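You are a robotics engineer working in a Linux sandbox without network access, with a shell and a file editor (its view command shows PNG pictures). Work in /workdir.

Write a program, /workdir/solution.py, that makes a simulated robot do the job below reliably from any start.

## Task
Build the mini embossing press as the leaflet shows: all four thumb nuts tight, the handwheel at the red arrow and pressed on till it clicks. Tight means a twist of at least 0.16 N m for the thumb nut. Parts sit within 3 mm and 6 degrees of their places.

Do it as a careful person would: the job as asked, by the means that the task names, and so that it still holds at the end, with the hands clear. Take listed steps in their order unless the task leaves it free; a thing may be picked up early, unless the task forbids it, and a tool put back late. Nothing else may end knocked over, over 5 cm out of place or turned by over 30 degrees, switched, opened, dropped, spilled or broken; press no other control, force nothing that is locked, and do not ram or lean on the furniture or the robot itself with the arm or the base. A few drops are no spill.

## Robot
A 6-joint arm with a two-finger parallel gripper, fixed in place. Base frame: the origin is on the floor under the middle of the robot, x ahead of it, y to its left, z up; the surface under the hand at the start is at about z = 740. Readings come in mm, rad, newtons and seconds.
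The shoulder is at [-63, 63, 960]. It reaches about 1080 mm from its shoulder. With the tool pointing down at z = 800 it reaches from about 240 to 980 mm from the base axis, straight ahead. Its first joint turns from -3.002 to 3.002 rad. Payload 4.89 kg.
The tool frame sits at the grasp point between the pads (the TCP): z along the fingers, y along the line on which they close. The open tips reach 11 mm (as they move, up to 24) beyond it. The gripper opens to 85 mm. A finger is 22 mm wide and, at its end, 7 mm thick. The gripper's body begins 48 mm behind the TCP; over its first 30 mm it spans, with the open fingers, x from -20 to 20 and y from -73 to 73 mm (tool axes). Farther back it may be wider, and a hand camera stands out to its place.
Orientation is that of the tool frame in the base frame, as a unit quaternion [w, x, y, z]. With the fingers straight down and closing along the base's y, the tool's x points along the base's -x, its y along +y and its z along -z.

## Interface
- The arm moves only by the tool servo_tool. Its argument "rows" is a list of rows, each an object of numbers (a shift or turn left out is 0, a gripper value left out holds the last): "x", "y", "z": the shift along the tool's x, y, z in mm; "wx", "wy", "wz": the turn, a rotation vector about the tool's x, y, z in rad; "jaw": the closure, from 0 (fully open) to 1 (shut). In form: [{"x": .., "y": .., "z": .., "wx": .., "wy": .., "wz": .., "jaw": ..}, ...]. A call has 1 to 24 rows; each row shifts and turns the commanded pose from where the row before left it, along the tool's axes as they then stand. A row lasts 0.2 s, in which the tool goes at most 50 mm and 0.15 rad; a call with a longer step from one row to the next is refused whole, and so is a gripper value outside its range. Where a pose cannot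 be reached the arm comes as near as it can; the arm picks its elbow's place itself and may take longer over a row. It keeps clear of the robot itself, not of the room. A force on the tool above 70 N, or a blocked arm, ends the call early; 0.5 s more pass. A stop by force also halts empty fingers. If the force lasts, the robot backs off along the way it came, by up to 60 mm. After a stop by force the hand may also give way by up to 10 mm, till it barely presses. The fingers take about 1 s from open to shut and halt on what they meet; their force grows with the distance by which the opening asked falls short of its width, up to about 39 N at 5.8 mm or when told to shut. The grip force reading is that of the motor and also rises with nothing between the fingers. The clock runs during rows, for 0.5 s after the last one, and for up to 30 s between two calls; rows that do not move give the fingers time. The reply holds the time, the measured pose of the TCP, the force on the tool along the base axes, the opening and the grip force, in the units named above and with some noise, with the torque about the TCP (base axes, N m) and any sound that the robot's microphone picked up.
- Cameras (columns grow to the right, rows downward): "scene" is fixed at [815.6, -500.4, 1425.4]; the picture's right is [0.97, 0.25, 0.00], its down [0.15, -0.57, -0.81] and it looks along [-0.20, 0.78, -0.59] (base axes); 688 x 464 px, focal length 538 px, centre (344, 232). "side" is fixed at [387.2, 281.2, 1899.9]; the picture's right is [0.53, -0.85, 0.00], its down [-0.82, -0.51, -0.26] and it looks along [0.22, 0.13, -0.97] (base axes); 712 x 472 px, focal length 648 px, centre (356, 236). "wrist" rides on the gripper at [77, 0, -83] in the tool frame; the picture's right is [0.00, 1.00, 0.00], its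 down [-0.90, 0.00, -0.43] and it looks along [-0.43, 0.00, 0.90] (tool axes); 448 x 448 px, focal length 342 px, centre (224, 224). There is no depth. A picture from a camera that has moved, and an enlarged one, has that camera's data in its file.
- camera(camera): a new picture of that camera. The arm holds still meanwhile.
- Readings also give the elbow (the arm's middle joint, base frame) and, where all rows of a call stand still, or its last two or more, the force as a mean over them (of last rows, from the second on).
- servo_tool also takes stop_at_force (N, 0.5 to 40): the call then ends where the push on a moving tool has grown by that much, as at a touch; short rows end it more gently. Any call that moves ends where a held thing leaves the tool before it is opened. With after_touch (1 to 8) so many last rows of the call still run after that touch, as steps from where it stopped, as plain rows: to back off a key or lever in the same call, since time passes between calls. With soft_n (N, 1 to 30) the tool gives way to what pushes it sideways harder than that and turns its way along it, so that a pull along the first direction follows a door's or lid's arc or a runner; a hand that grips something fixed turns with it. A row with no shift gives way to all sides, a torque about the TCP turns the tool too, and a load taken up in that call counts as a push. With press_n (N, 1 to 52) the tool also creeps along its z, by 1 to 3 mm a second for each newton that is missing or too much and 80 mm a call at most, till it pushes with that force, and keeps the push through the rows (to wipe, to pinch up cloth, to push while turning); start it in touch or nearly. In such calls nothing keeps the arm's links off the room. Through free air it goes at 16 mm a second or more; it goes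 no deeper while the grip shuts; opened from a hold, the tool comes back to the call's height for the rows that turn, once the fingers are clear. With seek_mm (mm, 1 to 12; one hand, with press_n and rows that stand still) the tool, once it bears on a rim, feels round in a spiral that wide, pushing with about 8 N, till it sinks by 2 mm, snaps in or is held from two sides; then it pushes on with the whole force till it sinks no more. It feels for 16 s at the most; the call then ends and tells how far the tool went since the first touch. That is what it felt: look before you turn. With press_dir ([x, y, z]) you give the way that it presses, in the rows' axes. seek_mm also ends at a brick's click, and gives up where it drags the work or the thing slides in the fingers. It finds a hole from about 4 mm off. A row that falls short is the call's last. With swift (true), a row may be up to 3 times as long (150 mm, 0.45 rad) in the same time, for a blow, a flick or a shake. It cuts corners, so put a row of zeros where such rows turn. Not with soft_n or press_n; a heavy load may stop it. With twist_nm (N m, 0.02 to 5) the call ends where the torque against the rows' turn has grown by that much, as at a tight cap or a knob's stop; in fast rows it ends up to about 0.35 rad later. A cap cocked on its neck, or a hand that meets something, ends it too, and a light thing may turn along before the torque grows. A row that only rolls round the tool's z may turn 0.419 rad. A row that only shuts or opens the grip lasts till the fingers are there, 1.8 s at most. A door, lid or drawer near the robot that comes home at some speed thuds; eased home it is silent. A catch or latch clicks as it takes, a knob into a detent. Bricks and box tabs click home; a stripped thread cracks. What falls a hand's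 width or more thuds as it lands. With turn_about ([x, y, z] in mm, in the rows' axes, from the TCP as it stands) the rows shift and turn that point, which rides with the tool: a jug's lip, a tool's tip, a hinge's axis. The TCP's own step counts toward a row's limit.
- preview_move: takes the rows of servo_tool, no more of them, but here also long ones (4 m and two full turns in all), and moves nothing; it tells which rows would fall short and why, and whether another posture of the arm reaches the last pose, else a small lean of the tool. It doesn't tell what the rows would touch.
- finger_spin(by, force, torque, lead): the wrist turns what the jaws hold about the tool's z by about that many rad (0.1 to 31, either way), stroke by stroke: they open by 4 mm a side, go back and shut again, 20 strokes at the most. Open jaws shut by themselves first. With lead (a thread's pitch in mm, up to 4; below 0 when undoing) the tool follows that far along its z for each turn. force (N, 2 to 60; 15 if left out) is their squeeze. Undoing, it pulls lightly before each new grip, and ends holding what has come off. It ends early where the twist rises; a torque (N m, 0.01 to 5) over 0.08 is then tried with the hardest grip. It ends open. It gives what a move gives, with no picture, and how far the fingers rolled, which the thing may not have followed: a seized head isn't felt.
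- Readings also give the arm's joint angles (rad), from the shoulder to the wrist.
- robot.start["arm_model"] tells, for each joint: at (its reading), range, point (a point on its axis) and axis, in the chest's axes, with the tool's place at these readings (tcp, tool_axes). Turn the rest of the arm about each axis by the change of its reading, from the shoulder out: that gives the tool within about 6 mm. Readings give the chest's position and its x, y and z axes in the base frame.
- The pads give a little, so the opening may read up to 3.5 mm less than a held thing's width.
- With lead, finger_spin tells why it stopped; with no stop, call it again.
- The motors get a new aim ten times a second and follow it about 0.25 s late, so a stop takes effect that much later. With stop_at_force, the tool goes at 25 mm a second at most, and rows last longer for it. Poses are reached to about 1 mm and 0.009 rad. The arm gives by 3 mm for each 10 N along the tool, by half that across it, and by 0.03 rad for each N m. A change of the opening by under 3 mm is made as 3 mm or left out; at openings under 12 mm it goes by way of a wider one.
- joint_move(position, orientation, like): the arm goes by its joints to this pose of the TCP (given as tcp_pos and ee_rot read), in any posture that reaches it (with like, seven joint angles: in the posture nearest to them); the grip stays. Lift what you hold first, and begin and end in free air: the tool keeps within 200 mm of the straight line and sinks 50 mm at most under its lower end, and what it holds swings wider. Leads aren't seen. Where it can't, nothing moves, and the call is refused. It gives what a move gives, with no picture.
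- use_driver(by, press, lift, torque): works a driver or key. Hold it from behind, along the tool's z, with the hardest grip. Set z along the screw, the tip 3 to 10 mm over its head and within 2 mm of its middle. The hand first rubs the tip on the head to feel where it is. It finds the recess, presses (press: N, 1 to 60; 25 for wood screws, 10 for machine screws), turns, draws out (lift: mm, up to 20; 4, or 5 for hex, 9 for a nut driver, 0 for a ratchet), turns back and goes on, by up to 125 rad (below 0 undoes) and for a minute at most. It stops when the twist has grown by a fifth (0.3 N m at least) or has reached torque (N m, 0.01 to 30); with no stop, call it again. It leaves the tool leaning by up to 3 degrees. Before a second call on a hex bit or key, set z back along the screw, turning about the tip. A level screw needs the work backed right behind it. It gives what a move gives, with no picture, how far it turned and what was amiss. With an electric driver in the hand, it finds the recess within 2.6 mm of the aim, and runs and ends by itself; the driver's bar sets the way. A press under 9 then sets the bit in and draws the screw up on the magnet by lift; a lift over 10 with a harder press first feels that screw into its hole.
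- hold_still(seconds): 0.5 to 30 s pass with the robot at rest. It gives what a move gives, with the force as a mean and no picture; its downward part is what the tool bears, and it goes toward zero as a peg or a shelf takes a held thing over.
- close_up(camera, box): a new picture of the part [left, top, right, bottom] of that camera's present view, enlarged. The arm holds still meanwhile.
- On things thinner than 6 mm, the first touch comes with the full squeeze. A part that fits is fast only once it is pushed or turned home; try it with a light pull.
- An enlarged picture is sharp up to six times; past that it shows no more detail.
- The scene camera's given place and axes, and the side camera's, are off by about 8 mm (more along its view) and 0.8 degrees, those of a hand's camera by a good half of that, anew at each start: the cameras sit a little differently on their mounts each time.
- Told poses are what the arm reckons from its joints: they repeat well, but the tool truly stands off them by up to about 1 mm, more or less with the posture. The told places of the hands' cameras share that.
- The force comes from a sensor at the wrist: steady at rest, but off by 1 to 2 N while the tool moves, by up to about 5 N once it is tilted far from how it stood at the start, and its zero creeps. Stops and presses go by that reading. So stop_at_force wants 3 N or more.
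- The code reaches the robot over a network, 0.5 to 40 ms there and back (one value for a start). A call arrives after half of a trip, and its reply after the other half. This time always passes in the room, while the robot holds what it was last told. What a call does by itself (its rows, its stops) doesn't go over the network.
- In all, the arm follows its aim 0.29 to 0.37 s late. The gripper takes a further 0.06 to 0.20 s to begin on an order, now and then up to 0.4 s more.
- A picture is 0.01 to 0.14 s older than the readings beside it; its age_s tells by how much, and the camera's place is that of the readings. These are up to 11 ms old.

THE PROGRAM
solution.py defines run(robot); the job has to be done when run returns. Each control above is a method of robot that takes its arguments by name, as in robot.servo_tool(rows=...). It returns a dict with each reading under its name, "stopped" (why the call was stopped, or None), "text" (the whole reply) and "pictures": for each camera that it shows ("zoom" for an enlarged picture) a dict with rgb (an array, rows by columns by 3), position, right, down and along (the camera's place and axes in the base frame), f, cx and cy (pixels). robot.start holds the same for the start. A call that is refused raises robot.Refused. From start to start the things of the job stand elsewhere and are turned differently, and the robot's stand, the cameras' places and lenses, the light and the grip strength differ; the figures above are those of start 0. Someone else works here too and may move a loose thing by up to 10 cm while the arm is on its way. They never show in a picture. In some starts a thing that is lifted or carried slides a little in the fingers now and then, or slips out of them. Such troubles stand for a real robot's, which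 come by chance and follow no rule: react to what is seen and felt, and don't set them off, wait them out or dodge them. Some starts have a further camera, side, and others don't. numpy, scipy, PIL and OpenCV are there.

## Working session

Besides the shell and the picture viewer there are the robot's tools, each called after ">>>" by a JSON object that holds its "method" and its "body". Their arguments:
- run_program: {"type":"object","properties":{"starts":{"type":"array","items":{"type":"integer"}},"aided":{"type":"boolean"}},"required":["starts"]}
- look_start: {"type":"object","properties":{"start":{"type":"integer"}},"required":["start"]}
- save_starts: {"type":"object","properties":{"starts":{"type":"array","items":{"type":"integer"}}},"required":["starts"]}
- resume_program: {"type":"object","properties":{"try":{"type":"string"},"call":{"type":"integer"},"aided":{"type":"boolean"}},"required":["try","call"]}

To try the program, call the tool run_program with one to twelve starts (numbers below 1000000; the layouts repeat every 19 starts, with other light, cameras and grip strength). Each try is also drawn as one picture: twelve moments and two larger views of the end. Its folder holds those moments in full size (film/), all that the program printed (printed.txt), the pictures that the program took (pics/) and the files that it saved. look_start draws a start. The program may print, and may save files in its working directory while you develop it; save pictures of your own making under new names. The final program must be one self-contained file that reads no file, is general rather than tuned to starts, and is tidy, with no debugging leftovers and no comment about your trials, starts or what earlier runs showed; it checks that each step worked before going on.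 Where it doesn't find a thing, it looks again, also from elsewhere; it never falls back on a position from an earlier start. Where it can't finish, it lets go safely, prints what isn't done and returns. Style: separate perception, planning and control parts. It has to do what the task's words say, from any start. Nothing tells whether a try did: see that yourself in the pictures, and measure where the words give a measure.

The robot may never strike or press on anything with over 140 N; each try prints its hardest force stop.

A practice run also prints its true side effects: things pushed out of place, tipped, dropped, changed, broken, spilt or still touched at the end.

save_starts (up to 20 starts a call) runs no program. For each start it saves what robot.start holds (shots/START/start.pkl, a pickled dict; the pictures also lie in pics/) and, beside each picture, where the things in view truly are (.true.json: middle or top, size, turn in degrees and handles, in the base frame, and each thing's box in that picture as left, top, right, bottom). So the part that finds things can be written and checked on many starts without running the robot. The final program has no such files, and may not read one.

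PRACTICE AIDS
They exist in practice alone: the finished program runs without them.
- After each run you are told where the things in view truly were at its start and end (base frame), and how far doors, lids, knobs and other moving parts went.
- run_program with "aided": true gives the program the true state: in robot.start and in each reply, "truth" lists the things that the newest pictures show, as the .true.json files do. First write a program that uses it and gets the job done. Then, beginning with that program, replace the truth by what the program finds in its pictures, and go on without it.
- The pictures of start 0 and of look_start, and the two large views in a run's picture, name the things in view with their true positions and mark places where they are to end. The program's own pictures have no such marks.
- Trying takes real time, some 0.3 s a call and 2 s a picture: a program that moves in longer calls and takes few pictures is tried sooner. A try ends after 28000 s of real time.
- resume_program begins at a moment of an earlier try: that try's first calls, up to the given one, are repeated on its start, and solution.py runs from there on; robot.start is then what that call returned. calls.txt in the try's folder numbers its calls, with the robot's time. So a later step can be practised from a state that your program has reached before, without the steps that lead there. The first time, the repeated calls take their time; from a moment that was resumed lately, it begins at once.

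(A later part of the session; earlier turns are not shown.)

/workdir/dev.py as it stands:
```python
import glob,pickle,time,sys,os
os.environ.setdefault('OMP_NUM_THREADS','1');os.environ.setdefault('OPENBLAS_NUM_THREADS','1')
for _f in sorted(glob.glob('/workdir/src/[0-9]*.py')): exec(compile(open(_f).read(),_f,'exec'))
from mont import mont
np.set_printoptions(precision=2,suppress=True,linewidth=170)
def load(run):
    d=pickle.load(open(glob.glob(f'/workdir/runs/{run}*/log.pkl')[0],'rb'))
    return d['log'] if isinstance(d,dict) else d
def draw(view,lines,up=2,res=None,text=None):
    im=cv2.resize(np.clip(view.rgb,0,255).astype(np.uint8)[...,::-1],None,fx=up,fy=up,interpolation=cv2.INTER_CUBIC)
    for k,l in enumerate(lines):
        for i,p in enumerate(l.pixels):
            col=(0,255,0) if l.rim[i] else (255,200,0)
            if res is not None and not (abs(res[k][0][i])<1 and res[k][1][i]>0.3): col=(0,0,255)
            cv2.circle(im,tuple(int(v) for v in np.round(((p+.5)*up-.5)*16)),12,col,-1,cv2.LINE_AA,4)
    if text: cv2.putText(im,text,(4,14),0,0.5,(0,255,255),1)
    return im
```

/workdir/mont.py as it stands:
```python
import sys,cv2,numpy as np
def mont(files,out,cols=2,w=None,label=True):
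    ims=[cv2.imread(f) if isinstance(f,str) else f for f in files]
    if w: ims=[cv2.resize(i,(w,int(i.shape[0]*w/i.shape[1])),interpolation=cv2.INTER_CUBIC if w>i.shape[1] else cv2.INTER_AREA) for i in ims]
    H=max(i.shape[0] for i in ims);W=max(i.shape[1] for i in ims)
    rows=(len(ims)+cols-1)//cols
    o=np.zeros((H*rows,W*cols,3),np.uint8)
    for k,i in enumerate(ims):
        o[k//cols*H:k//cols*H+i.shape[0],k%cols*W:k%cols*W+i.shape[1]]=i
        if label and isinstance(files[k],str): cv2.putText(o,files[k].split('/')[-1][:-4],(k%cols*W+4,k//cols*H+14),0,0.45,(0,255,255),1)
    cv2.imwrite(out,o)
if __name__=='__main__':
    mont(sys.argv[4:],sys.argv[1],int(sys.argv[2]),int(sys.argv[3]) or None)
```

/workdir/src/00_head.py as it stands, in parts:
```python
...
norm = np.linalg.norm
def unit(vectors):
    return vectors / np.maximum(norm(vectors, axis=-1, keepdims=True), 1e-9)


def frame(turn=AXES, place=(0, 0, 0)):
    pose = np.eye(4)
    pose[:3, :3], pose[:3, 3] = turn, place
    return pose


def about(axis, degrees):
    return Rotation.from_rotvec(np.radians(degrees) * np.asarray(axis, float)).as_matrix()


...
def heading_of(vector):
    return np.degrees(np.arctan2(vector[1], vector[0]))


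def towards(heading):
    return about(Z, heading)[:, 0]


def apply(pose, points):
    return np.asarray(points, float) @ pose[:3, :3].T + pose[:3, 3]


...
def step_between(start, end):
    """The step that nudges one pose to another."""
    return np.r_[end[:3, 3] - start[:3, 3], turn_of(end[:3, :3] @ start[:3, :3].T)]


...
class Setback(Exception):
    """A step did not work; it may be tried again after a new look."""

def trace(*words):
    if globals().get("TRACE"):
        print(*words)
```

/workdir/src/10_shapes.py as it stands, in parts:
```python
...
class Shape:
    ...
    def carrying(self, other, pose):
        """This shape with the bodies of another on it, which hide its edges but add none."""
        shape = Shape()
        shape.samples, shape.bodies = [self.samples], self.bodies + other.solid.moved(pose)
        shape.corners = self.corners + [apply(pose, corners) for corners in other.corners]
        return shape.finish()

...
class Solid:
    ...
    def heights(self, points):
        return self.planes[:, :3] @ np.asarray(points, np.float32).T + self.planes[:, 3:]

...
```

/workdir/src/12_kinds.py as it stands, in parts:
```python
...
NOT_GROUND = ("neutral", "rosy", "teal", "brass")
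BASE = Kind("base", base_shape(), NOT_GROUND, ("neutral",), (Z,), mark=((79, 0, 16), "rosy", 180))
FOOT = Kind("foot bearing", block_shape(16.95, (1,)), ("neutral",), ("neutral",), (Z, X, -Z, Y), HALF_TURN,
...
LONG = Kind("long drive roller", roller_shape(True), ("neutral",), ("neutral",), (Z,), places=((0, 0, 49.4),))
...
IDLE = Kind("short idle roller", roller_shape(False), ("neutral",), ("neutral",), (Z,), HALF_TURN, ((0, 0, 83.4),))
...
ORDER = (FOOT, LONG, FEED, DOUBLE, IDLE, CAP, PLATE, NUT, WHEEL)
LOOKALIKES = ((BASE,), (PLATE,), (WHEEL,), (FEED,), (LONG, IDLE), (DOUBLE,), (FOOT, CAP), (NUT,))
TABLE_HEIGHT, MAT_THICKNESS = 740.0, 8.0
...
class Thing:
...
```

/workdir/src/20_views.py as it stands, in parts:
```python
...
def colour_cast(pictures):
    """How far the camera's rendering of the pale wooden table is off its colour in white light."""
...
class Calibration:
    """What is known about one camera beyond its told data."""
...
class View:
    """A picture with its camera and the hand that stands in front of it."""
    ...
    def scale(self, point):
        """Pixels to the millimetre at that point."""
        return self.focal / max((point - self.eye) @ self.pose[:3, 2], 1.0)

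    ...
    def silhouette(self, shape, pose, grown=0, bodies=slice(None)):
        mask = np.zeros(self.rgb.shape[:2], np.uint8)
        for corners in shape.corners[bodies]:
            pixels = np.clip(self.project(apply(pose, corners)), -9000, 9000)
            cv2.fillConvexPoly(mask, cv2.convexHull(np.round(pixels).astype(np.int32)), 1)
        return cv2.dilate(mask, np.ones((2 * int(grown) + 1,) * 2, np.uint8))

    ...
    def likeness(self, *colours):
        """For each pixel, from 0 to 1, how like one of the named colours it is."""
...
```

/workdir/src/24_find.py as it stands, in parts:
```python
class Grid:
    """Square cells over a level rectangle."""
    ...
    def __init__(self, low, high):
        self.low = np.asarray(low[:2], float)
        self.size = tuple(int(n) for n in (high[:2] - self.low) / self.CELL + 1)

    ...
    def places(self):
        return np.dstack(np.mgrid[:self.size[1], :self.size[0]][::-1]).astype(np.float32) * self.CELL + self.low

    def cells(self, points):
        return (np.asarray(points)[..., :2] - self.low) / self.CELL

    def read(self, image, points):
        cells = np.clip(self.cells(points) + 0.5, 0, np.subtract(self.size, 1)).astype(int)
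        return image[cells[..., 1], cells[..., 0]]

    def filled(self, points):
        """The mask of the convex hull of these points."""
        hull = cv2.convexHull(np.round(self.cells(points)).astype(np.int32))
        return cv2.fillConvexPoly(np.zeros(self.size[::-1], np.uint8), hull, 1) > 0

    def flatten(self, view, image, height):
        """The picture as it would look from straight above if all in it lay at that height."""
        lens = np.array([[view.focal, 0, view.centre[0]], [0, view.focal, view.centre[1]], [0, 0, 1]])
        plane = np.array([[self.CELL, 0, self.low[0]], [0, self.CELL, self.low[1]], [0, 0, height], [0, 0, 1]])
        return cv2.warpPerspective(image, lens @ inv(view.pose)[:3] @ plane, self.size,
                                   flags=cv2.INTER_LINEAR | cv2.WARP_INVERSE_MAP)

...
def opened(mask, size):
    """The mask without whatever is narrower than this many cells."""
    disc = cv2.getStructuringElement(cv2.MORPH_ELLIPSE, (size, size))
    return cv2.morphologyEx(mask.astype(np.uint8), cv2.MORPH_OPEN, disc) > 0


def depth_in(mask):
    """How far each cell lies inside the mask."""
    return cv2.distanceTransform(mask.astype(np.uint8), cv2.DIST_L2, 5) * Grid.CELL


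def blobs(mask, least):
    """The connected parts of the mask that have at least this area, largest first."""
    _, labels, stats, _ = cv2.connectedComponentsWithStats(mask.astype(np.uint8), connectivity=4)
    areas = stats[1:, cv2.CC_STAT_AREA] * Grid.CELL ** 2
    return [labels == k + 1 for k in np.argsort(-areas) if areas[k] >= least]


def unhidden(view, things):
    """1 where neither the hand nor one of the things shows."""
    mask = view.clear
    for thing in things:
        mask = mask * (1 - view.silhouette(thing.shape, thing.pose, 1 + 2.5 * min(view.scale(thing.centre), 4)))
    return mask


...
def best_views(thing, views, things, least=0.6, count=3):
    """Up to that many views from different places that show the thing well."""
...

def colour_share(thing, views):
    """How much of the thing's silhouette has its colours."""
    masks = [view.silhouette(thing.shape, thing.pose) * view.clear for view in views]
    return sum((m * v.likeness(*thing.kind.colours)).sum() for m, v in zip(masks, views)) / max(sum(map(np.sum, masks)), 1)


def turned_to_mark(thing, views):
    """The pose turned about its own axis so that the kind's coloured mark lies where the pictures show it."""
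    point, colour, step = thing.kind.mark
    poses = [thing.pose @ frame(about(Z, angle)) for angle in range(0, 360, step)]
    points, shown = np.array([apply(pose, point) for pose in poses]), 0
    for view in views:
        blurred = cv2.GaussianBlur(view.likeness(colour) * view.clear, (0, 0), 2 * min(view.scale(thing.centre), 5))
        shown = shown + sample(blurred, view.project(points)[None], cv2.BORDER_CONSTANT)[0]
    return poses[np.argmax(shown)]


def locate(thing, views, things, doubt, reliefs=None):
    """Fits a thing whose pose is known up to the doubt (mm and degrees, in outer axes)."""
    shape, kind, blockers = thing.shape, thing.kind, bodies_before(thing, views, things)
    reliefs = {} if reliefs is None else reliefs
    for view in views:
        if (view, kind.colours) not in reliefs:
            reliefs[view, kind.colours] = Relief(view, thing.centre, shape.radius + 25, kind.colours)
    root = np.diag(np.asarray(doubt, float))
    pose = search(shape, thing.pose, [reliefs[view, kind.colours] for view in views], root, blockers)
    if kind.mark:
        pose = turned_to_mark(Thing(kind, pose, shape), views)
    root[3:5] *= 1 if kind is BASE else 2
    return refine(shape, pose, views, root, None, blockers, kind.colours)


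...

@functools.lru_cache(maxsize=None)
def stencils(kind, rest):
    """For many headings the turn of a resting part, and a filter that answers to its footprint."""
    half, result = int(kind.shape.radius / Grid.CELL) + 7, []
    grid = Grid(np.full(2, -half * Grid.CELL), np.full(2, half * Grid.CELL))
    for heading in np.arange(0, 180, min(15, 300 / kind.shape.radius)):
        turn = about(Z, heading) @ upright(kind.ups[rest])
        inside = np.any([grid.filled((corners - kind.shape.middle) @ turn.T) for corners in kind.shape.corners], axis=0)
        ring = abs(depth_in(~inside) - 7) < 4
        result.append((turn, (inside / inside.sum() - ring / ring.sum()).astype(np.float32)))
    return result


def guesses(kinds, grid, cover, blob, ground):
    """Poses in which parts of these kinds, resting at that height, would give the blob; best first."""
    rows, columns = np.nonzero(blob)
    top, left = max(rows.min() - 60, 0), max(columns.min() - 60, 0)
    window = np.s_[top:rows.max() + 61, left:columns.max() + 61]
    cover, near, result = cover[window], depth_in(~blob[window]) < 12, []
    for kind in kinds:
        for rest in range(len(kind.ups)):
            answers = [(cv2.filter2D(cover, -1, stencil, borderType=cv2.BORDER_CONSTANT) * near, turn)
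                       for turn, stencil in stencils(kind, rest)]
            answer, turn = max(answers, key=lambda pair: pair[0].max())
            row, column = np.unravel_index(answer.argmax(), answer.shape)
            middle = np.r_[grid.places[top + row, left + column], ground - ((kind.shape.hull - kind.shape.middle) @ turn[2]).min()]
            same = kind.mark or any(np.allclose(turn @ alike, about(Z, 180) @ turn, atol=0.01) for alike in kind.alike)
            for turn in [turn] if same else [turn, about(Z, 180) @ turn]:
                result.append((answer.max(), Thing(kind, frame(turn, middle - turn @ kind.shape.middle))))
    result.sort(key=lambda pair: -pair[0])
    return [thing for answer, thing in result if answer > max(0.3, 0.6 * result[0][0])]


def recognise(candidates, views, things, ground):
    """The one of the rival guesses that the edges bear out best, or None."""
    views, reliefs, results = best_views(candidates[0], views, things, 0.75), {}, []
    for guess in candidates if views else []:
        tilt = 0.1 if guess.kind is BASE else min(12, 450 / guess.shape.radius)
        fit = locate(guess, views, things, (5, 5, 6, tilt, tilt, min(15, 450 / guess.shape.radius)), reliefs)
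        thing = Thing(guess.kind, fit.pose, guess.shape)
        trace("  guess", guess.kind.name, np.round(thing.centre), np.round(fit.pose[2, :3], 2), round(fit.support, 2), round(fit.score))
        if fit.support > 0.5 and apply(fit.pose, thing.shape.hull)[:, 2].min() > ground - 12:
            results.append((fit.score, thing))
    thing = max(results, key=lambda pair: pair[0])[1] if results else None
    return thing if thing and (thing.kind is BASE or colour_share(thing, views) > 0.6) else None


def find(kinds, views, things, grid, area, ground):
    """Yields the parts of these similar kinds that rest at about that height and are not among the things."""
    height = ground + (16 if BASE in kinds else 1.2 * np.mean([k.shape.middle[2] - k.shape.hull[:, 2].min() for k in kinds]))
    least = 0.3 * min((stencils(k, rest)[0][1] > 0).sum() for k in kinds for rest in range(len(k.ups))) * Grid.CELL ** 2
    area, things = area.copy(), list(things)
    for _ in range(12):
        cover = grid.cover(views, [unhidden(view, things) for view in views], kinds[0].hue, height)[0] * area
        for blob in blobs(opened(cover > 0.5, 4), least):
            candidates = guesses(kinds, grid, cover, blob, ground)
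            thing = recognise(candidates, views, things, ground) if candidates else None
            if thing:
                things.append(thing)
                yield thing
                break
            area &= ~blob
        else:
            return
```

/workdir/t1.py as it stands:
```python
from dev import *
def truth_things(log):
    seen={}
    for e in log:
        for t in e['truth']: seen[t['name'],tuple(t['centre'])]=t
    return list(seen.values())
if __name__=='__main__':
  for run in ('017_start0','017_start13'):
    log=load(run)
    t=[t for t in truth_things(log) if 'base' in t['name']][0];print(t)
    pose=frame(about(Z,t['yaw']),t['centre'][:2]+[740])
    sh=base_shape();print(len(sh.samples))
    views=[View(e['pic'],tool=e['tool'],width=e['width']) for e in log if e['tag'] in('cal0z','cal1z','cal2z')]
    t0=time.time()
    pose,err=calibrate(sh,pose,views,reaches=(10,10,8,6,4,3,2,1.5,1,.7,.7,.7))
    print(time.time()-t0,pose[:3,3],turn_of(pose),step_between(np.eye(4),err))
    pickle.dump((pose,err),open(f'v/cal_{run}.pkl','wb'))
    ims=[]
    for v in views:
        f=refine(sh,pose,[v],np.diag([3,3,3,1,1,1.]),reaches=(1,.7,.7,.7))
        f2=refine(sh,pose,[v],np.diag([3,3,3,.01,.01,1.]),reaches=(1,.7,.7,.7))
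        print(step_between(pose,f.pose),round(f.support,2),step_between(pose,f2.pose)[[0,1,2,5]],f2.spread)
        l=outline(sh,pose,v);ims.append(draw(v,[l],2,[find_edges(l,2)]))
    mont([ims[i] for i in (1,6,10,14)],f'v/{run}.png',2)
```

```bash
cd /workdir; python - <<'E'
s=open('src/24_find.py').read()
a=s.index('def colour_share'); b=s.index('def turned_to_mark')
s=s[:a]+'''def colouring(thing, views):
    """The area of the thing's silhouettes that has its colours, and the area that has not."""
    areas = np.zeros(2)
    for view in views:
        shown = view.likeness(*thing.kind.colours)[view.silhouette(thing.shape, thing.pose) * view.clear > 0]
        areas += np.array([shown.sum(), len(shown) - shown.sum()]) / view.scale(thing.centre) ** 2
    return areas


'''+s[b:]
s=s.replace('''    root = np.diag(np.asarray(doubt, float))
    pose = search''','''    root = np.diag(np.asarray(doubt, float))
    if kind in (LONG, IDLE):
        root[:3, :3] += doubt[0] * np.outer(thing.pose[:3, 0], thing.pose[:3, 0])
    pose = search''')
a=s.index('@functools.lru_cache(maxsize=None)'); b=s.index('def find(')
s=s[:a]+'''@functools.lru_cache(maxsize=None)
def stencils(kind):
    """For each way to rest and each half circle of headings: turns, and filters that answer to the footprint."""
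    half, result = int(kind.shape.radius / Grid.CELL) + 7, []
    grid = Grid(np.full(2, -half * Grid.CELL), np.full(2, half * Grid.CELL))
    for rest in map(upright, kind.ups):
        same = kind.mark or any(np.allclose(rest @ alike, about(Z, 180) @ rest, atol=0.01) for alike in kind.alike)
        for first in (0,) if same else (0, 180):
            result.append([])
            for heading in np.arange(first, first + 180, min(15, 300 / kind.shape.radius)):
                turn = about(Z, heading) @ rest
                inside = np.any([grid.filled((corners - kind.shape.middle) @ turn.T) for corners in kind.shape.corners], axis=0)
                ring = abs(depth_in(~inside) - 7) < 4
                result[-1].append((turn, (inside / inside.sum() - ring / ring.sum()).astype(np.float32)))
    return result


def guesses(kinds, grid, cover, blob, ground):
    """Poses in which parts of these kinds, resting at that height, would give the blob; best first."""
    rows, columns = np.nonzero(blob)
    top, left = max(rows.min() - 40, 0), max(columns.min() - 40, 0)
    window = np.s_[top:rows.max() + 41, left:columns.max() + 41]
    cover, near, result = cover[window], depth_in(~blob[window]) < 12, []
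    for kind in kinds:
        for family in stencils(kind):
            answers = [(cv2.filter2D(cover, -1, stencil, borderType=cv2.BORDER_CONSTANT) * near, turn) for turn, stencil in family]
            answer, turn = max(answers, key=lambda pair: pair[0].max())
            row, column = np.unravel_index(answer.argmax(), answer.shape)
            middle = np.r_[grid.places[top + row, left + column], ground - ((kind.shape.hull - kind.shape.middle) @ turn[2]).min()]
            result.append((answer.max(), Thing(kind, frame(turn, middle - turn @ kind.shape.middle))))
    result.sort(key=lambda pair: -pair[0])
    return [thing for answer, thing in result if answer > max(0.3, 0.65 * result[0][0])]


def recognise(candidates, views, things, ground):
    """The one of the rival guesses that edges and colours bear out best, or None. The ground is a range of heights."""
    views, reliefs, best, most = best_views(candidates[0], views, things, 0.75), {}, None, 0
    for guess in candidates if views else []:
        turn = min(15, 450 / guess.shape.radius)
        tilt = 0.1 if guess.kind is BASE else 0.8 * turn
        fit = locate(guess, views, things, (5, 5, 6, tilt, tilt, turn), reliefs)
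        thing = Thing(guess.kind, fit.pose)
        right, wrong = colouring(thing, views)
        lowest = apply(fit.pose, thing.shape.hull)[:, 2].min()
        worth = (fit.score + (right - 2 * wrong) / 25) / (1 + ((lowest - np.clip(lowest, *ground)) / 8) ** 2)
        trace("  guess", guess.kind.name, np.round(thing.centre), np.round(fit.pose[2, :3], 2), round(fit.support, 2), round(fit.score), round(right), round(wrong), round(worth), level=2)
        if fit.support > 0.45 and right > 1.2 * wrong and worth > most:
            best, most = thing, worth
    return best


'''+s[b:]
s=s.replace('''height = ground + (16''','''height = np.mean(ground) + (16''').replace('''(stencils(k, rest)[0][1] > 0).sum() for k in kinds for rest in range(len(k.ups)))''','''(family[0][1] > 0).sum() for kind in kinds for family in stencils(kind))''').replace('guesses(kinds, grid, cover, blob, ground)\n            thing','guesses(kinds, grid, cover, blob, np.mean(ground))\n            thing')
s=s.replace('''rest at about that height and''','''rest in that range of heights and''')
s=s.replace('''        self.size = tuple(int(n) for n in (high[:2] - self.low) / self.CELL + 1)''','''        self.size = tuple(int(n) for n in (np.asarray(high[:2]) - self.low) / self.CELL + 1)''')
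s=s.replace('''np.dstack(np.mgrid[:self.size[1], :self.size[0]][::-1]).astype(np.float32) * self.CELL + self.low''','''(np.dstack(np.mgrid[:self.size[1], :self.size[0]][::-1]) * self.CELL + self.low).astype(np.float32)''')
open('src/24_find.py','w').write(s)
s=open('src/00_head.py').read()
s=s.replace('''def trace(*words):
    if globals().get("TRACE"):''','''def trace(*words, level=1):
    if globals().get("TRACE", 0) >= level:''')
open('src/00_head.py','w').write(s)
E
cat > src/26_world.py <<'E'
class Site:
    """A map of what is not a part: the table, its mats, the leaflet, other clutter and the walls."""

    LEAFLET_HEIGHT, LEAFLET_DEPTH, LEAFLET_SLOPE = 275, 200, np.tan(np.radians(60))

    def __init__(self, views, things, level):
        self.grid = grid = Grid((-500, -900), (1500, 1300))
        self.level = level
        masks = [unhidden(view, things) for view in views]
        wood, seen = grid.cover(views, masks, ("wood",), level)
        tops = self.groups(opened(wood > 0.6, 7), 12)
        if not tops:
            raise Setback("the table is not in sight")
        table = grid.filled(tops[0])
        self.area = table.copy()
        self.heights = np.full(table.shape, level, np.float32)
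        mats = self.add_mats(opened(grid.cover(views, masks, ("mat",), level + MAT_THICKNESS)[0] > 0.5, 4) & (depth_in(table) > 12))

        ground = np.max([grid.flatten(v, v.likeness("wood", "mat") * m, level) for v, m in zip(views, masks)], axis=0)
        for blob in blobs(opened(table & (seen > 0.5) & (ground < 0.5), 31), 0):
            if max(cv2.minAreaRect(grid.places[blob])[1]) > 320:
                self.add_leaflet(grid.places[blob])
            else:
                self.heights = np.maximum(self.heights, level + np.minimum(2 * depth_in(blob), 150))

        plain = np.where(mats, wood < 0.5, (wood > 0.5) | (seen < 0.5)) & (depth_in(table) > 20)
        self.even = ~opened(~plain, 4) & (self.heights == level + MAT_THICKNESS * mats)
        robot = [350 * towards(heading)[:2] for heading in range(0, 360, 15)]
        self.indoors = depth_in(grid.filled(np.r_[tops[0], robot]))
        self.heights = cv2.dilate(self.heights, np.ones((3, 3), np.uint8))

    def groups(self, mask, gap):
        """The places of the mask's cells, grouped over gaps of twice this width; largest first."""
        return [self.grid.places[blob & mask] for blob in blobs(depth_in(~mask) < gap, 15000)]

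    def add_mats(self, brown):
        mats = np.zeros_like(brown)
        for places in self.groups(brown, 20):
            rectangle = cv2.minAreaRect(places)
            if min(rectangle[1]) > 120:
                mats |= self.grid.filled(cv2.boxPoints(rectangle))
        self.heights[mats] += MAT_THICKNESS
        return mats

    def add_leaflet(self, places):
        """The leaflet leans back from its straight foot, which faces the robot."""
        corners = cv2.approxPolyDP(cv2.convexHull(places), 5, True)[:, 0]
        sides = np.roll(corners, -1, axis=0) - corners
        inward = sides[:, ::-1] * [-1, 1]
        foot = np.argmax((inward * unit(corners + sides / 2)).sum(1))
        axes = unit(np.array([sides[foot], inward[foot]]))
        along, behind = np.moveaxis((self.grid.places - corners[foot]) @ axes.T, -1, 0)
        front = (places - corners[foot]) @ axes.T
        front = front[front[:, 1] < 40, 0]
        under = (along > front.min() - 10) & (along < front.max() + 10) & (behind > -3)
        rise = np.minimum((behind + 5) * self.LEAFLET_SLOPE, self.LEAFLET_HEIGHT) * (under & (behind < self.LEAFLET_DEPTH))
        self.heights = np.maximum(self.heights, self.level + rise)
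        self.area &= ~under

    def ground(self, points):
        return self.grid.read(self.heights, points)

    def clearance(self, points):
        """About how far the points stay from the walls and from all that stands on the table."""
        ground = self.ground(points)
        flat = ground <= self.level + MAT_THICKNESS
        return np.minimum((points[..., 2] - ground) * np.where(flat, 2, 0.5), self.grid.read(self.indoors, points) - 5)


class World:
    """All that is known of the table: the site, the loose parts, and the press as far as it is built."""

    def __init__(self):
        self.site, self.press, self.loose, self.fitted = None, None, [], []

    @property
    def things(self):
        return self.loose + ([self.press] if self.press else [])

    @property
    def ground(self):
        return self.site.level, self.site.level + MAT_THICKNESS

    def missing(self):
        kinds = [thing.kind for thing in self.loose + self.fitted]
        return [kind for kind in ORDER if kinds.count(kind) < len(kind.places)]

    def fit_on(self, kind, pose):
        """Notes that a part now sits on the base, at this pose in the base's axes."""
        self.fitted.append(Thing(kind, pose))
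        self.press.shape = self.press.shape.carrying(kind.shape, pose)

    def window(self, centre, reach):
        grid = Grid(centre - reach, centre + reach)
        return grid, self.site.grid.read(self.site.area, grid.places)

    def find_press(self, views, centre, reach):
        found = next(find((BASE,), views, self.loose, *self.window(centre, reach), (self.site.level,) * 2, self.press), None)
        self.press = found or self.press
        return bool(found)

    def confirm(self, thing, views):
        """Fits a known thing anew; tells whether it is still there, or None where the views do not show it."""
        views = best_views(thing, views, self.things, 0.4 if thing is self.press else 0.65)
        if not views:
            return None
        turn = min(6, 150 / thing.shape.radius)
        tilt = 0.05 if thing is self.press else turn
        fit = locate(thing, views, self.things, (2, 2, 0.3 if thing is self.press else 2, tilt, tilt, turn))
        trace("  confirm", thing.kind.name, np.round(step_between(thing.pose, fit.pose), 1), round(fit.support, 2), level=2)
        if fit.support > 0.45:
            thing.pose = fit.pose
        return fit.support > 0.45

    def update(self, views, centre, reach, ground=None):
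        """Brings what is known of the loose parts around the centre up to date."""
        if self.confirm(self.press, views) is False:
            self.find_press(views, self.press.centre, 260)
        self.loose = [thing for thing in self.loose if self.confirm(thing, views) is not False]
        grid, area = self.window(centre, reach)
        for kinds in LOOKALIKES:
            self.loose += list(find(kinds, views, self.things, grid, area, ground or self.ground))
E
python - <<'E'
import re
s=open('/workdir/src/24_find.py').read()
s=s.replace('''def find(kinds, views, things, grid, area, ground):''','''def find(kinds, views, things, grid, area, ground, like=None):''')
s=s.replace('''            thing = recognise(candidates''','''            candidates = [Thing(guess.kind, guess.pose, like and like.shape) for guess in candidates]
            thing = recognise(candidates''')
s=s.replace("thing = Thing(guess.kind, fit.pose)\n","thing = Thing(guess.kind, fit.pose, guess.shape)\n")
open('/workdir/src/24_find.py','w').write(s)
s=open('/workdir/src/12_kinds.py').read()
s=s.replace("LOOKALIKES = ((BASE,), ","LOOKALIKES = (").replace('NOT_GROUND, ("neutral",), (Z,), mark','NOT_GROUND, NOT_GROUND, (Z,), mark')
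open('/workdir/src/12_kinds.py','w').write(s)
E
cat >> dev.py <<'E'
def site_image(site,things=(),box=(50,-350,1400,1050)):
    h=site.heights-site.level
    im=np.dstack([np.clip(60+h*.7,0,255),np.where(h>4,110,170)*site.even+40,np.where(site.area,160,40)]).astype(np.uint8)
    im[site.indoors<5]=(0,0,0)
    for t in things:
        for c in t.shape.corners:
            cv2.polylines(im,[cv2.convexHull(np.round(site.grid.cells(apply(t.pose,c))).astype(np.int32))],True,(255,255,255),1)
    a,b=site.grid.cells(box[:2]).astype(int),site.grid.cells(box[2:]).astype(int)
    return np.ascontiguousarray(im[a[1]:b[1],a[0]:b[0]][::-1])
E
cat > t10.py <<'E'
from dev import *
import dev
from t1 import truth_things
ims=[]
for run in ('017_start0','017_start13'):
  dev.TRACE=int(sys.argv[1])
  log=load(run);_,err=pickle.load(open(f'v/cal_{run}.pkl','rb'))
  cal=Calibration(frame(),colour_cast([e['pic'] for e in log if e['tag']=='survey']))
  views=[View(e['pic'],cal,e['tool'],e['width']) for e in log if e['tag']=='survey']
  t0=time.time();w=World();w.site=Site(views,[],740);print(time.time()-t0);ims.append(site_image(w.site))
  print(w.find_press(views,np.array([700,400,0]),600),w.press.centre,heading_of(w.press.pose[:,0]),time.time()-t0)
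  cal.error=err;w.site=Site(views,w.things,739.5)
  w.update(views,np.array([700,400,0]),600);print(time.time()-t0,[k.name for k in w.missing()])
  w.site=Site(views,w.things,739.5);ims.append(site_image(w.site,w.things))
  T=truth_things(log)
  for t in w.things:
    k=min(T,key=lambda k:norm(t.centre-k['centre']))
    print(t.kind.name,np.round(t.centre),t.pose[2,:3],'|',k['name'],np.round(t.centre-k['centre']),k.get('tilt'))
  pickle.dump([(t.kind.name,t.pose) for t in w.things],open(f'v/things_{run}.pkl','wb'))
mont(ims,'v/a.png',4,480)
E
python t10.py 1
```

```text
0.7083988189697266
True [677.33 396.1  790.78] 69.59650856929504 1.9065165519714355
21.09831714630127 []
handle plate [798. 171. 776.] [-0.   -0.01  1.  ] | handle plate [0. 1. 0.] 0
handle plate [650. 762. 765.] [0.08 0.02 1.  ] | bearing cap [ 52. 130.  12.] 7
handwheel [915.  79. 760.] [0.01 0.01 1.  ] | short idle roller [136. -10.  -3.] 90
feed table [1052.  329.  767.] [-0.18 -0.02  0.98] | feed table [ 5.  9. -4.] 0
feed table [833. 291. 778.] [0.01 0.   1.  ] | feed table [ 0.  1. -1.] 0
long drive roller [533. 886. 748.] [ 0.   -0.02  1.  ] | thumb nut [ 51. 213.  -7.] 0
short idle roller [742.  46. 762.] [-0.03 -0.02  1.  ] | long drive roller [-11.  10.  -1.] 90
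short idle roller [780.  89. 760.] [0.01 0.   1.  ] | short idle roller [ 1.  0. -3.] 90
double bearing [328. 419. 746.] [ 1.   -0.01  0.03] | double bearing [ 3. -1. -3.] 90
double bearing [529. 558. 767.] [-0.   -0.01  1.  ] | double bearing [ 1. -1.  2.] 0
bearing cap [715. 638. 759.] [ 0.99 -0.07 -0.11] | bearing cap [117.   6.   6.] 7
bearing cap [776. 641. 757.] [ 0.99 -0.15  0.09] | bearing cap [178.   9.   4.] 7
foot bearing [572. 515. 765.] [-0.08 -0.   -1.  ] | foot bearing [ 2. -1.  0.] 0
foot bearing [488. 442. 769.] [0.01 0.01 1.  ] | foot bearing [ 2. -1.  4.] 0
bearing cap [465. 535. 759.] [ 0.03 -0.01  1.  ] | bearing cap [ 2. -0.  2.] 0
bearing cap [552. 895. 748.] [ 1.    0.05 -0.02] | thumb nut [ 70. 222.  -7.] 0
bearing cap [601. 634. 748.] [-0.04  0.09  1.  ] | bearing cap [ 3.  2. -5.] 7
foot bearing [774. 678. 790.] [-0.42  0.91 -0.04] | bearing cap [176.  46.  37.] 7
thumb nut [483. 675. 752.] [0.05 0.07 1.  ] | thumb nut [ 1.  2. -3.] 0
thumb nut [356. 529. 753.] [0.1  0.02 0.99] | thumb nut [ 3.  1. -2.] 0
thumb nut [375. 571. 756.] [0.   0.02 1.  ] | thumb nut [2. 0. 1.] 0
thumb nut [420. 617. 755.] [0.02 0.07 1.  ] | thumb nut [ 1. -0.  0.] 0
base [682. 398. 791.] [0.   0.01 1.  ] | press base [  0.   1. -10.] 0
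0.5677227973937988
True [748.41 486.24 787.35] 163.27044700715547 0.9772071838378906
17.936556339263916 []
handle plate [681. 809. 764.] [0.06 0.01 1.  ] | double bearing [ 22. 120.   7.] 0
handle plate [827. 248. 776.] [-0.   -0.01  1.  ] | handle plate [ 0.  1. -0.] 0
handwheel [938. 149. 762.] [-0.01  0.    1.  ] | short idle roller [135. -18.  -1.] 90
feed table [1068.  344.  769.] [-0. -0.  1.] | feed table [ 1.  1. -2.] 0
feed table [891. 340. 778.] [-0. -0.  1.] | feed table [-0.  1. -1.] 0
short idle roller [846. 668. 759.] [-0.21  0.02  0.98] | double bearing [187. -21.   2.] 0
long drive roller [774. 116. 763.] [ 0.01 -0.02  1.  ] | long drive roller [-0. -0. -0.] 90
short idle roller [804. 168. 762.] [-0.   -0.08  1.  ] | short idle roller [ 1.  1. -1.] 90
short idle roller [586. 627. 728.] [-0.05 -0.01  1.  ] | foot bearing [ 19.   8. -37.] 0
double bearing [662. 691. 754.] [-0.18 -0.01  0.98] | double bearing [ 3.  2. -3.] 0
double bearing [409. 430. 760.] [ 0.14 -0.11  0.98] | double bearing [ 0.  0. -2.] 10
foot bearing [561. 926. 762.] [ 1.   -0.04 -0.03] | thumb nut [ 97. 193.   7.] 0
bearing cap [745. 699. 758.] [ 0.95 -0.07 -0.29] | double bearing [86. 10.  1.] 0
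foot bearing [561. 878. 786.] [0.23 0.97 0.11] | thumb nut [ 97. 145.  31.] 0
foot bearing [455. 510. 764.] [-0.  0.  1.] | foot bearing [ 0.  1. -1.] 0
bearing cap [509. 681. 757.] [ 0.03 -0.    1.  ] | bearing cap [-0.  1. -0.] 0
bearing cap [389. 576. 757.] [ 0.01 -0.    1.  ] | bearing cap [-0.  0.  0.] 0
foot bearing [787. 732. 786.] [-0.03  0.99 -0.13] | double bearing [128.  43.  29.] 0
foot bearing [568. 622. 763.] [ 0.07 -0.01  1.  ] | foot bearing [ 1.  3. -2.] 0
foot bearing [770. 741. 771.] [-0.02  1.    0.06] | double bearing [111.  52.  14.] 0
thumb nut [373. 669. 756.] [0.04 0.02 1.  ] | thumb nut [-0.  1.  1.] 0
thumb nut [463. 734. 756.] [0.01 0.02 1.  ] | thumb nut [-1.  1.  1.] 0
thumb nut [354. 597. 756.] [ 0.03 -0.03  1.  ] | thumb nut [0. 1. 1.] 0
thumb nut [399. 731. 753.] [ 1.    0.04 -0.03] | thumb nut [-0.  1.  1.] 90
base [746. 488. 788.] [0. 0. 1.] | press base [  0.   0. -13.] 0
```

View /workdir/v/a.png

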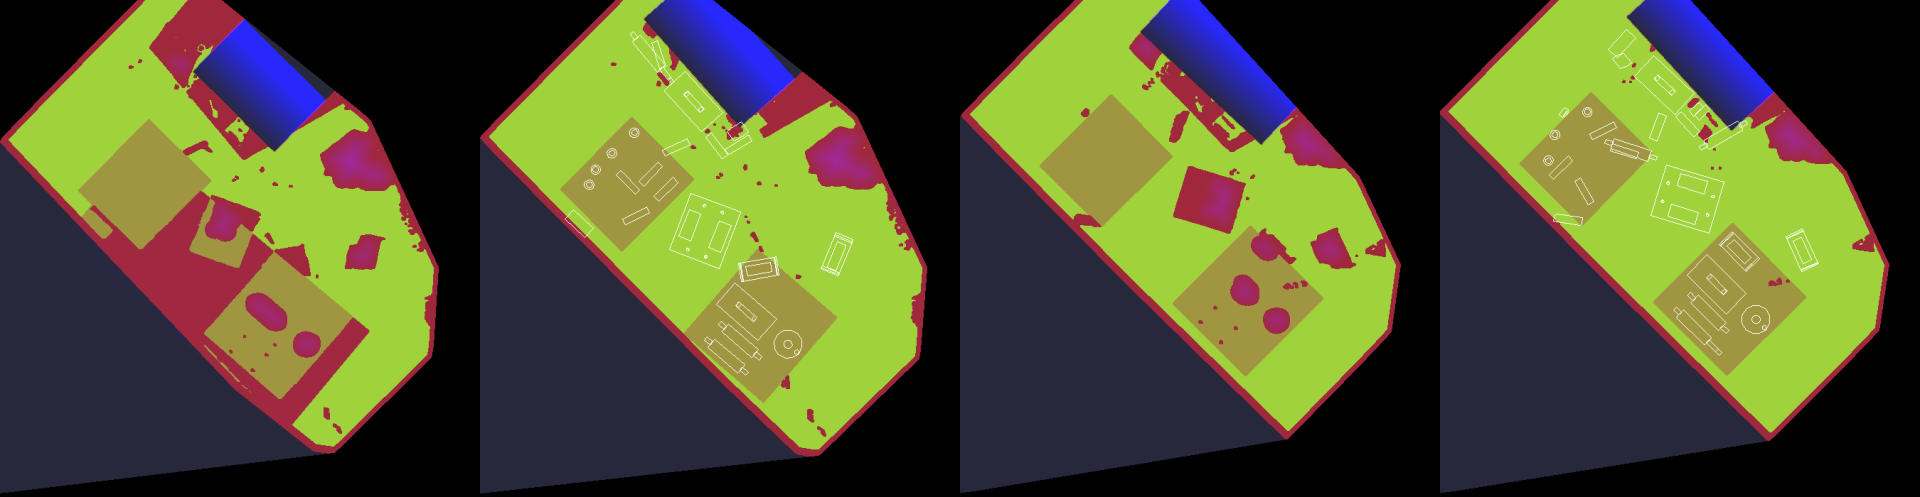

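```bash
cd /workdir; python - <<'E'
s=open('src/26_world.py').read()
s=s.replace("tops = self.groups(opened(wood > 0.6, 7), 12)","tops = self.groups(opened(wood > 0.6, 29), 60)")
s=s.replace('''        ground = np.max([grid.flatten(v, v.likeness("wood", "mat") * m, level) for v, m in zip(views, masks)], axis=0)
        for blob in blobs(opened(table & (seen > 0.5) & (ground < 0.5), 31), 0):
''','''        foreign = cv2.blur(grid.cover(views, masks, NOT_GROUND, level)[0], (9, 9)) > 0.5
        for blob in blobs(opened(table & ndimage.binary_fill_holes(foreign), 31), 0):
''')
open('src/26_world.py','w').write(s)
E
sed -i 's/cal.error=err;w.site/cal.error=err;w.press.pose=_;w.site/' t10.py
python t10.py 2 > v/o.txt; grep -v -E "guess|confirm" v/o.txt | cut -c1-120; grep roller v/o.txt | grep guess | head -8
```

```text
0.6865954399108887
True [677.33 396.1  790.78] 69.59650856929504 1.3314135074615479
17.839274168014526 ['long drive roller']
handle plate [798. 171. 776.] [-0.   -0.01  1.  ] | handle plate [0. 1. 0.] 0
handwheel [915.  79. 760.] [0.01 0.01 1.  ] | short idle roller [136. -10.  -3.] 90
feed table [1052.  329.  767.] [-0.18 -0.02  0.98] | feed table [ 5.  9. -4.] 0
feed table [833. 291. 778.] [0.01 0.   1.  ] | feed table [ 0.  1. -1.] 0
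short idle roller [742.  46. 762.] [-0.03 -0.02  1.  ] | long drive roller [-11.  10.  -1.] 90
short idle roller [780.  89. 760.] [0.01 0.   1.  ] | short idle roller [ 1.  0. -3.] 90
double bearing [328. 419. 746.] [ 1.   -0.01  0.03] | double bearing [ 3. -1. -3.] 90
double bearing [529. 558. 767.] [-0.   -0.01  1.  ] | double bearing [ 1. -1.  2.] 0
bearing cap [720. 633. 757.] [ 0.99 -0.02 -0.12] | bearing cap [122.   1.   4.] 7
bearing cap [658. 698. 762.] [ 0.88 -0.01  0.48] | bearing cap [60. 66.  9.] 7
foot bearing [572. 515. 765.] [-0.08 -0.   -1.  ] | foot bearing [ 2. -1.  0.] 0
foot bearing [488. 442. 769.] [0.01 0.01 1.  ] | foot bearing [ 2. -1.  4.] 0
bearing cap [465. 535. 759.] [ 0.03 -0.01  1.  ] | bearing cap [ 2. -0.  2.] 0
bearing cap [601. 634. 748.] [-0.04  0.09  1.  ] | bearing cap [ 3.  2. -5.] 7
bearing cap [611. 765. 755.] [ 0.98  0.05 -0.2 ] | bearing cap [ 13. 133.   2.] 7
thumb nut [483. 675. 752.] [0.05 0.07 1.  ] | thumb nut [ 1.  2. -3.] 0
thumb nut [356. 529. 753.] [0.1  0.02 0.99] | thumb nut [ 3.  1. -2.] 0
thumb nut [375. 571. 756.] [0.   0.02 1.  ] | thumb nut [2. 0. 1.] 0
thumb nut [420. 617. 755.] [0.02 0.07 1.  ] | thumb nut [ 1. -0.  0.] 0
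base [683. 398. 800.] [ 0. -0.  1.] | press base [ 1.  1. -1.] 0
0.5702662467956543
True [748.41 486.24 787.35] 163.27044700715547 0.9747867584228516
15.505200386047363 []
handle plate [827. 248. 776.] [-0.   -0.01  1.  ] | handle plate [ 0.  1. -0.] 0
handwheel [938. 149. 762.] [-0.01  0.    1.  ] | short idle roller [135. -18.  -1.] 90
feed table [1068.  344.  769.] [-0. -0.  1.] | feed table [ 1.  1. -2.] 0
feed table [891. 340. 778.] [-0. -0.  1.] | feed table [-0.  1. -1.] 0
long drive roller [774. 116. 763.] [ 0.01 -0.02  1.  ] | long drive roller [-0. -0. -0.] 90
short idle roller [804. 168. 762.] [-0.   -0.08  1.  ] | short idle roller [ 1.  1. -1.] 90
short idle roller [586. 627. 728.] [-0.05 -0.01  1.  ] | foot bearing [ 19.   8. -37.] 0
double bearing [662. 691. 754.] [-0.18 -0.01  0.98] | double bearing [ 3.  2. -3.] 0
double bearing [409. 430. 760.] [ 0.14 -0.11  0.98] | double bearing [ 0.  0. -2.] 10
foot bearing [779. 659. 763.] [ 0.44 -0.07  0.89] | double bearing [120. -30.   6.] 0
bearing cap [676. 766. 762.] [ 0.98 -0.05 -0.2 ] | double bearing [17. 77.  5.] 0
foot bearing [455. 510. 764.] [-0.  0.  1.] | foot bearing [ 0.  1. -1.] 0
bearing cap [509. 681. 757.] [ 0.03 -0.    1.  ] | bearing cap [-0.  1. -0.] 0
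bearing cap [389. 576. 757.] [ 0.01 -0.    1.  ] | bearing cap [-0.  0.  0.] 0
bearing cap [557. 888. 760.] [0.26 0.03 0.97] | thumb nut [ 93. 155.   5.] 0
foot bearing [568. 622. 763.] [ 0.07 -0.01  1.  ] | foot bearing [ 1.  3. -2.] 0
bearing cap [729. 712. 763.] [ 0.97 -0.1  -0.2 ] | double bearing [70. 23.  6.] 0
foot bearing [624. 817. 764.] [ 0.44 -0.01  0.9 ] | double bearing [-35. 128.   7.] 0
thumb nut [373. 669. 756.] [0.04 0.02 1.  ] | thumb nut [-0.  1.  1.] 0
thumb nut [463. 734. 756.] [0.01 0.02 1.  ] | thumb nut [-1.  1.  1.] 0
thumb nut [354. 597. 756.] [ 0.03 -0.03  1.  ] | thumb nut [0. 1. 1.] 0
thumb nut [399. 731. 753.] [ 1.    0.04 -0.03] | thumb nut [-0.  1.  1.] 90
base [746. 488. 800.] [-0. -0.  1.] | press base [ 0.  0. -1.] 0
  guess long drive roller [753.  36. 763.] [-0.01  0.08  1.  ] 0.43 111 7579 1441 298
  guess short idle roller [742.  46. 762.] [-0.03 -0.02  1.  ] 0.46 121 7066 1120 314
  guess long drive roller [753.  36. 763.] [0.05 0.   1.  ] 0.34 30 6996 1765 168
  guess short idle roller [780.  89. 760.] [0.01 0.   1.  ] 0.56 96 3847 227 232
  guess long drive roller [772.  98. 751.] [ 0.03 -0.01  1.  ] 0.46 73 3864 534 126
  guess long drive roller [792.  82. 746.] [-0.    0.01  1.  ] 0.47 77 4023 349 102
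  guess long drive roller [691. 664. 767.] [-0.07 -0.04  1.  ] 0.4 46 3071 1380 57
  guess long drive roller [690. 668. 765.] [-0.03  0.01  1.  ] 0.39 39 3078 1475 43
```

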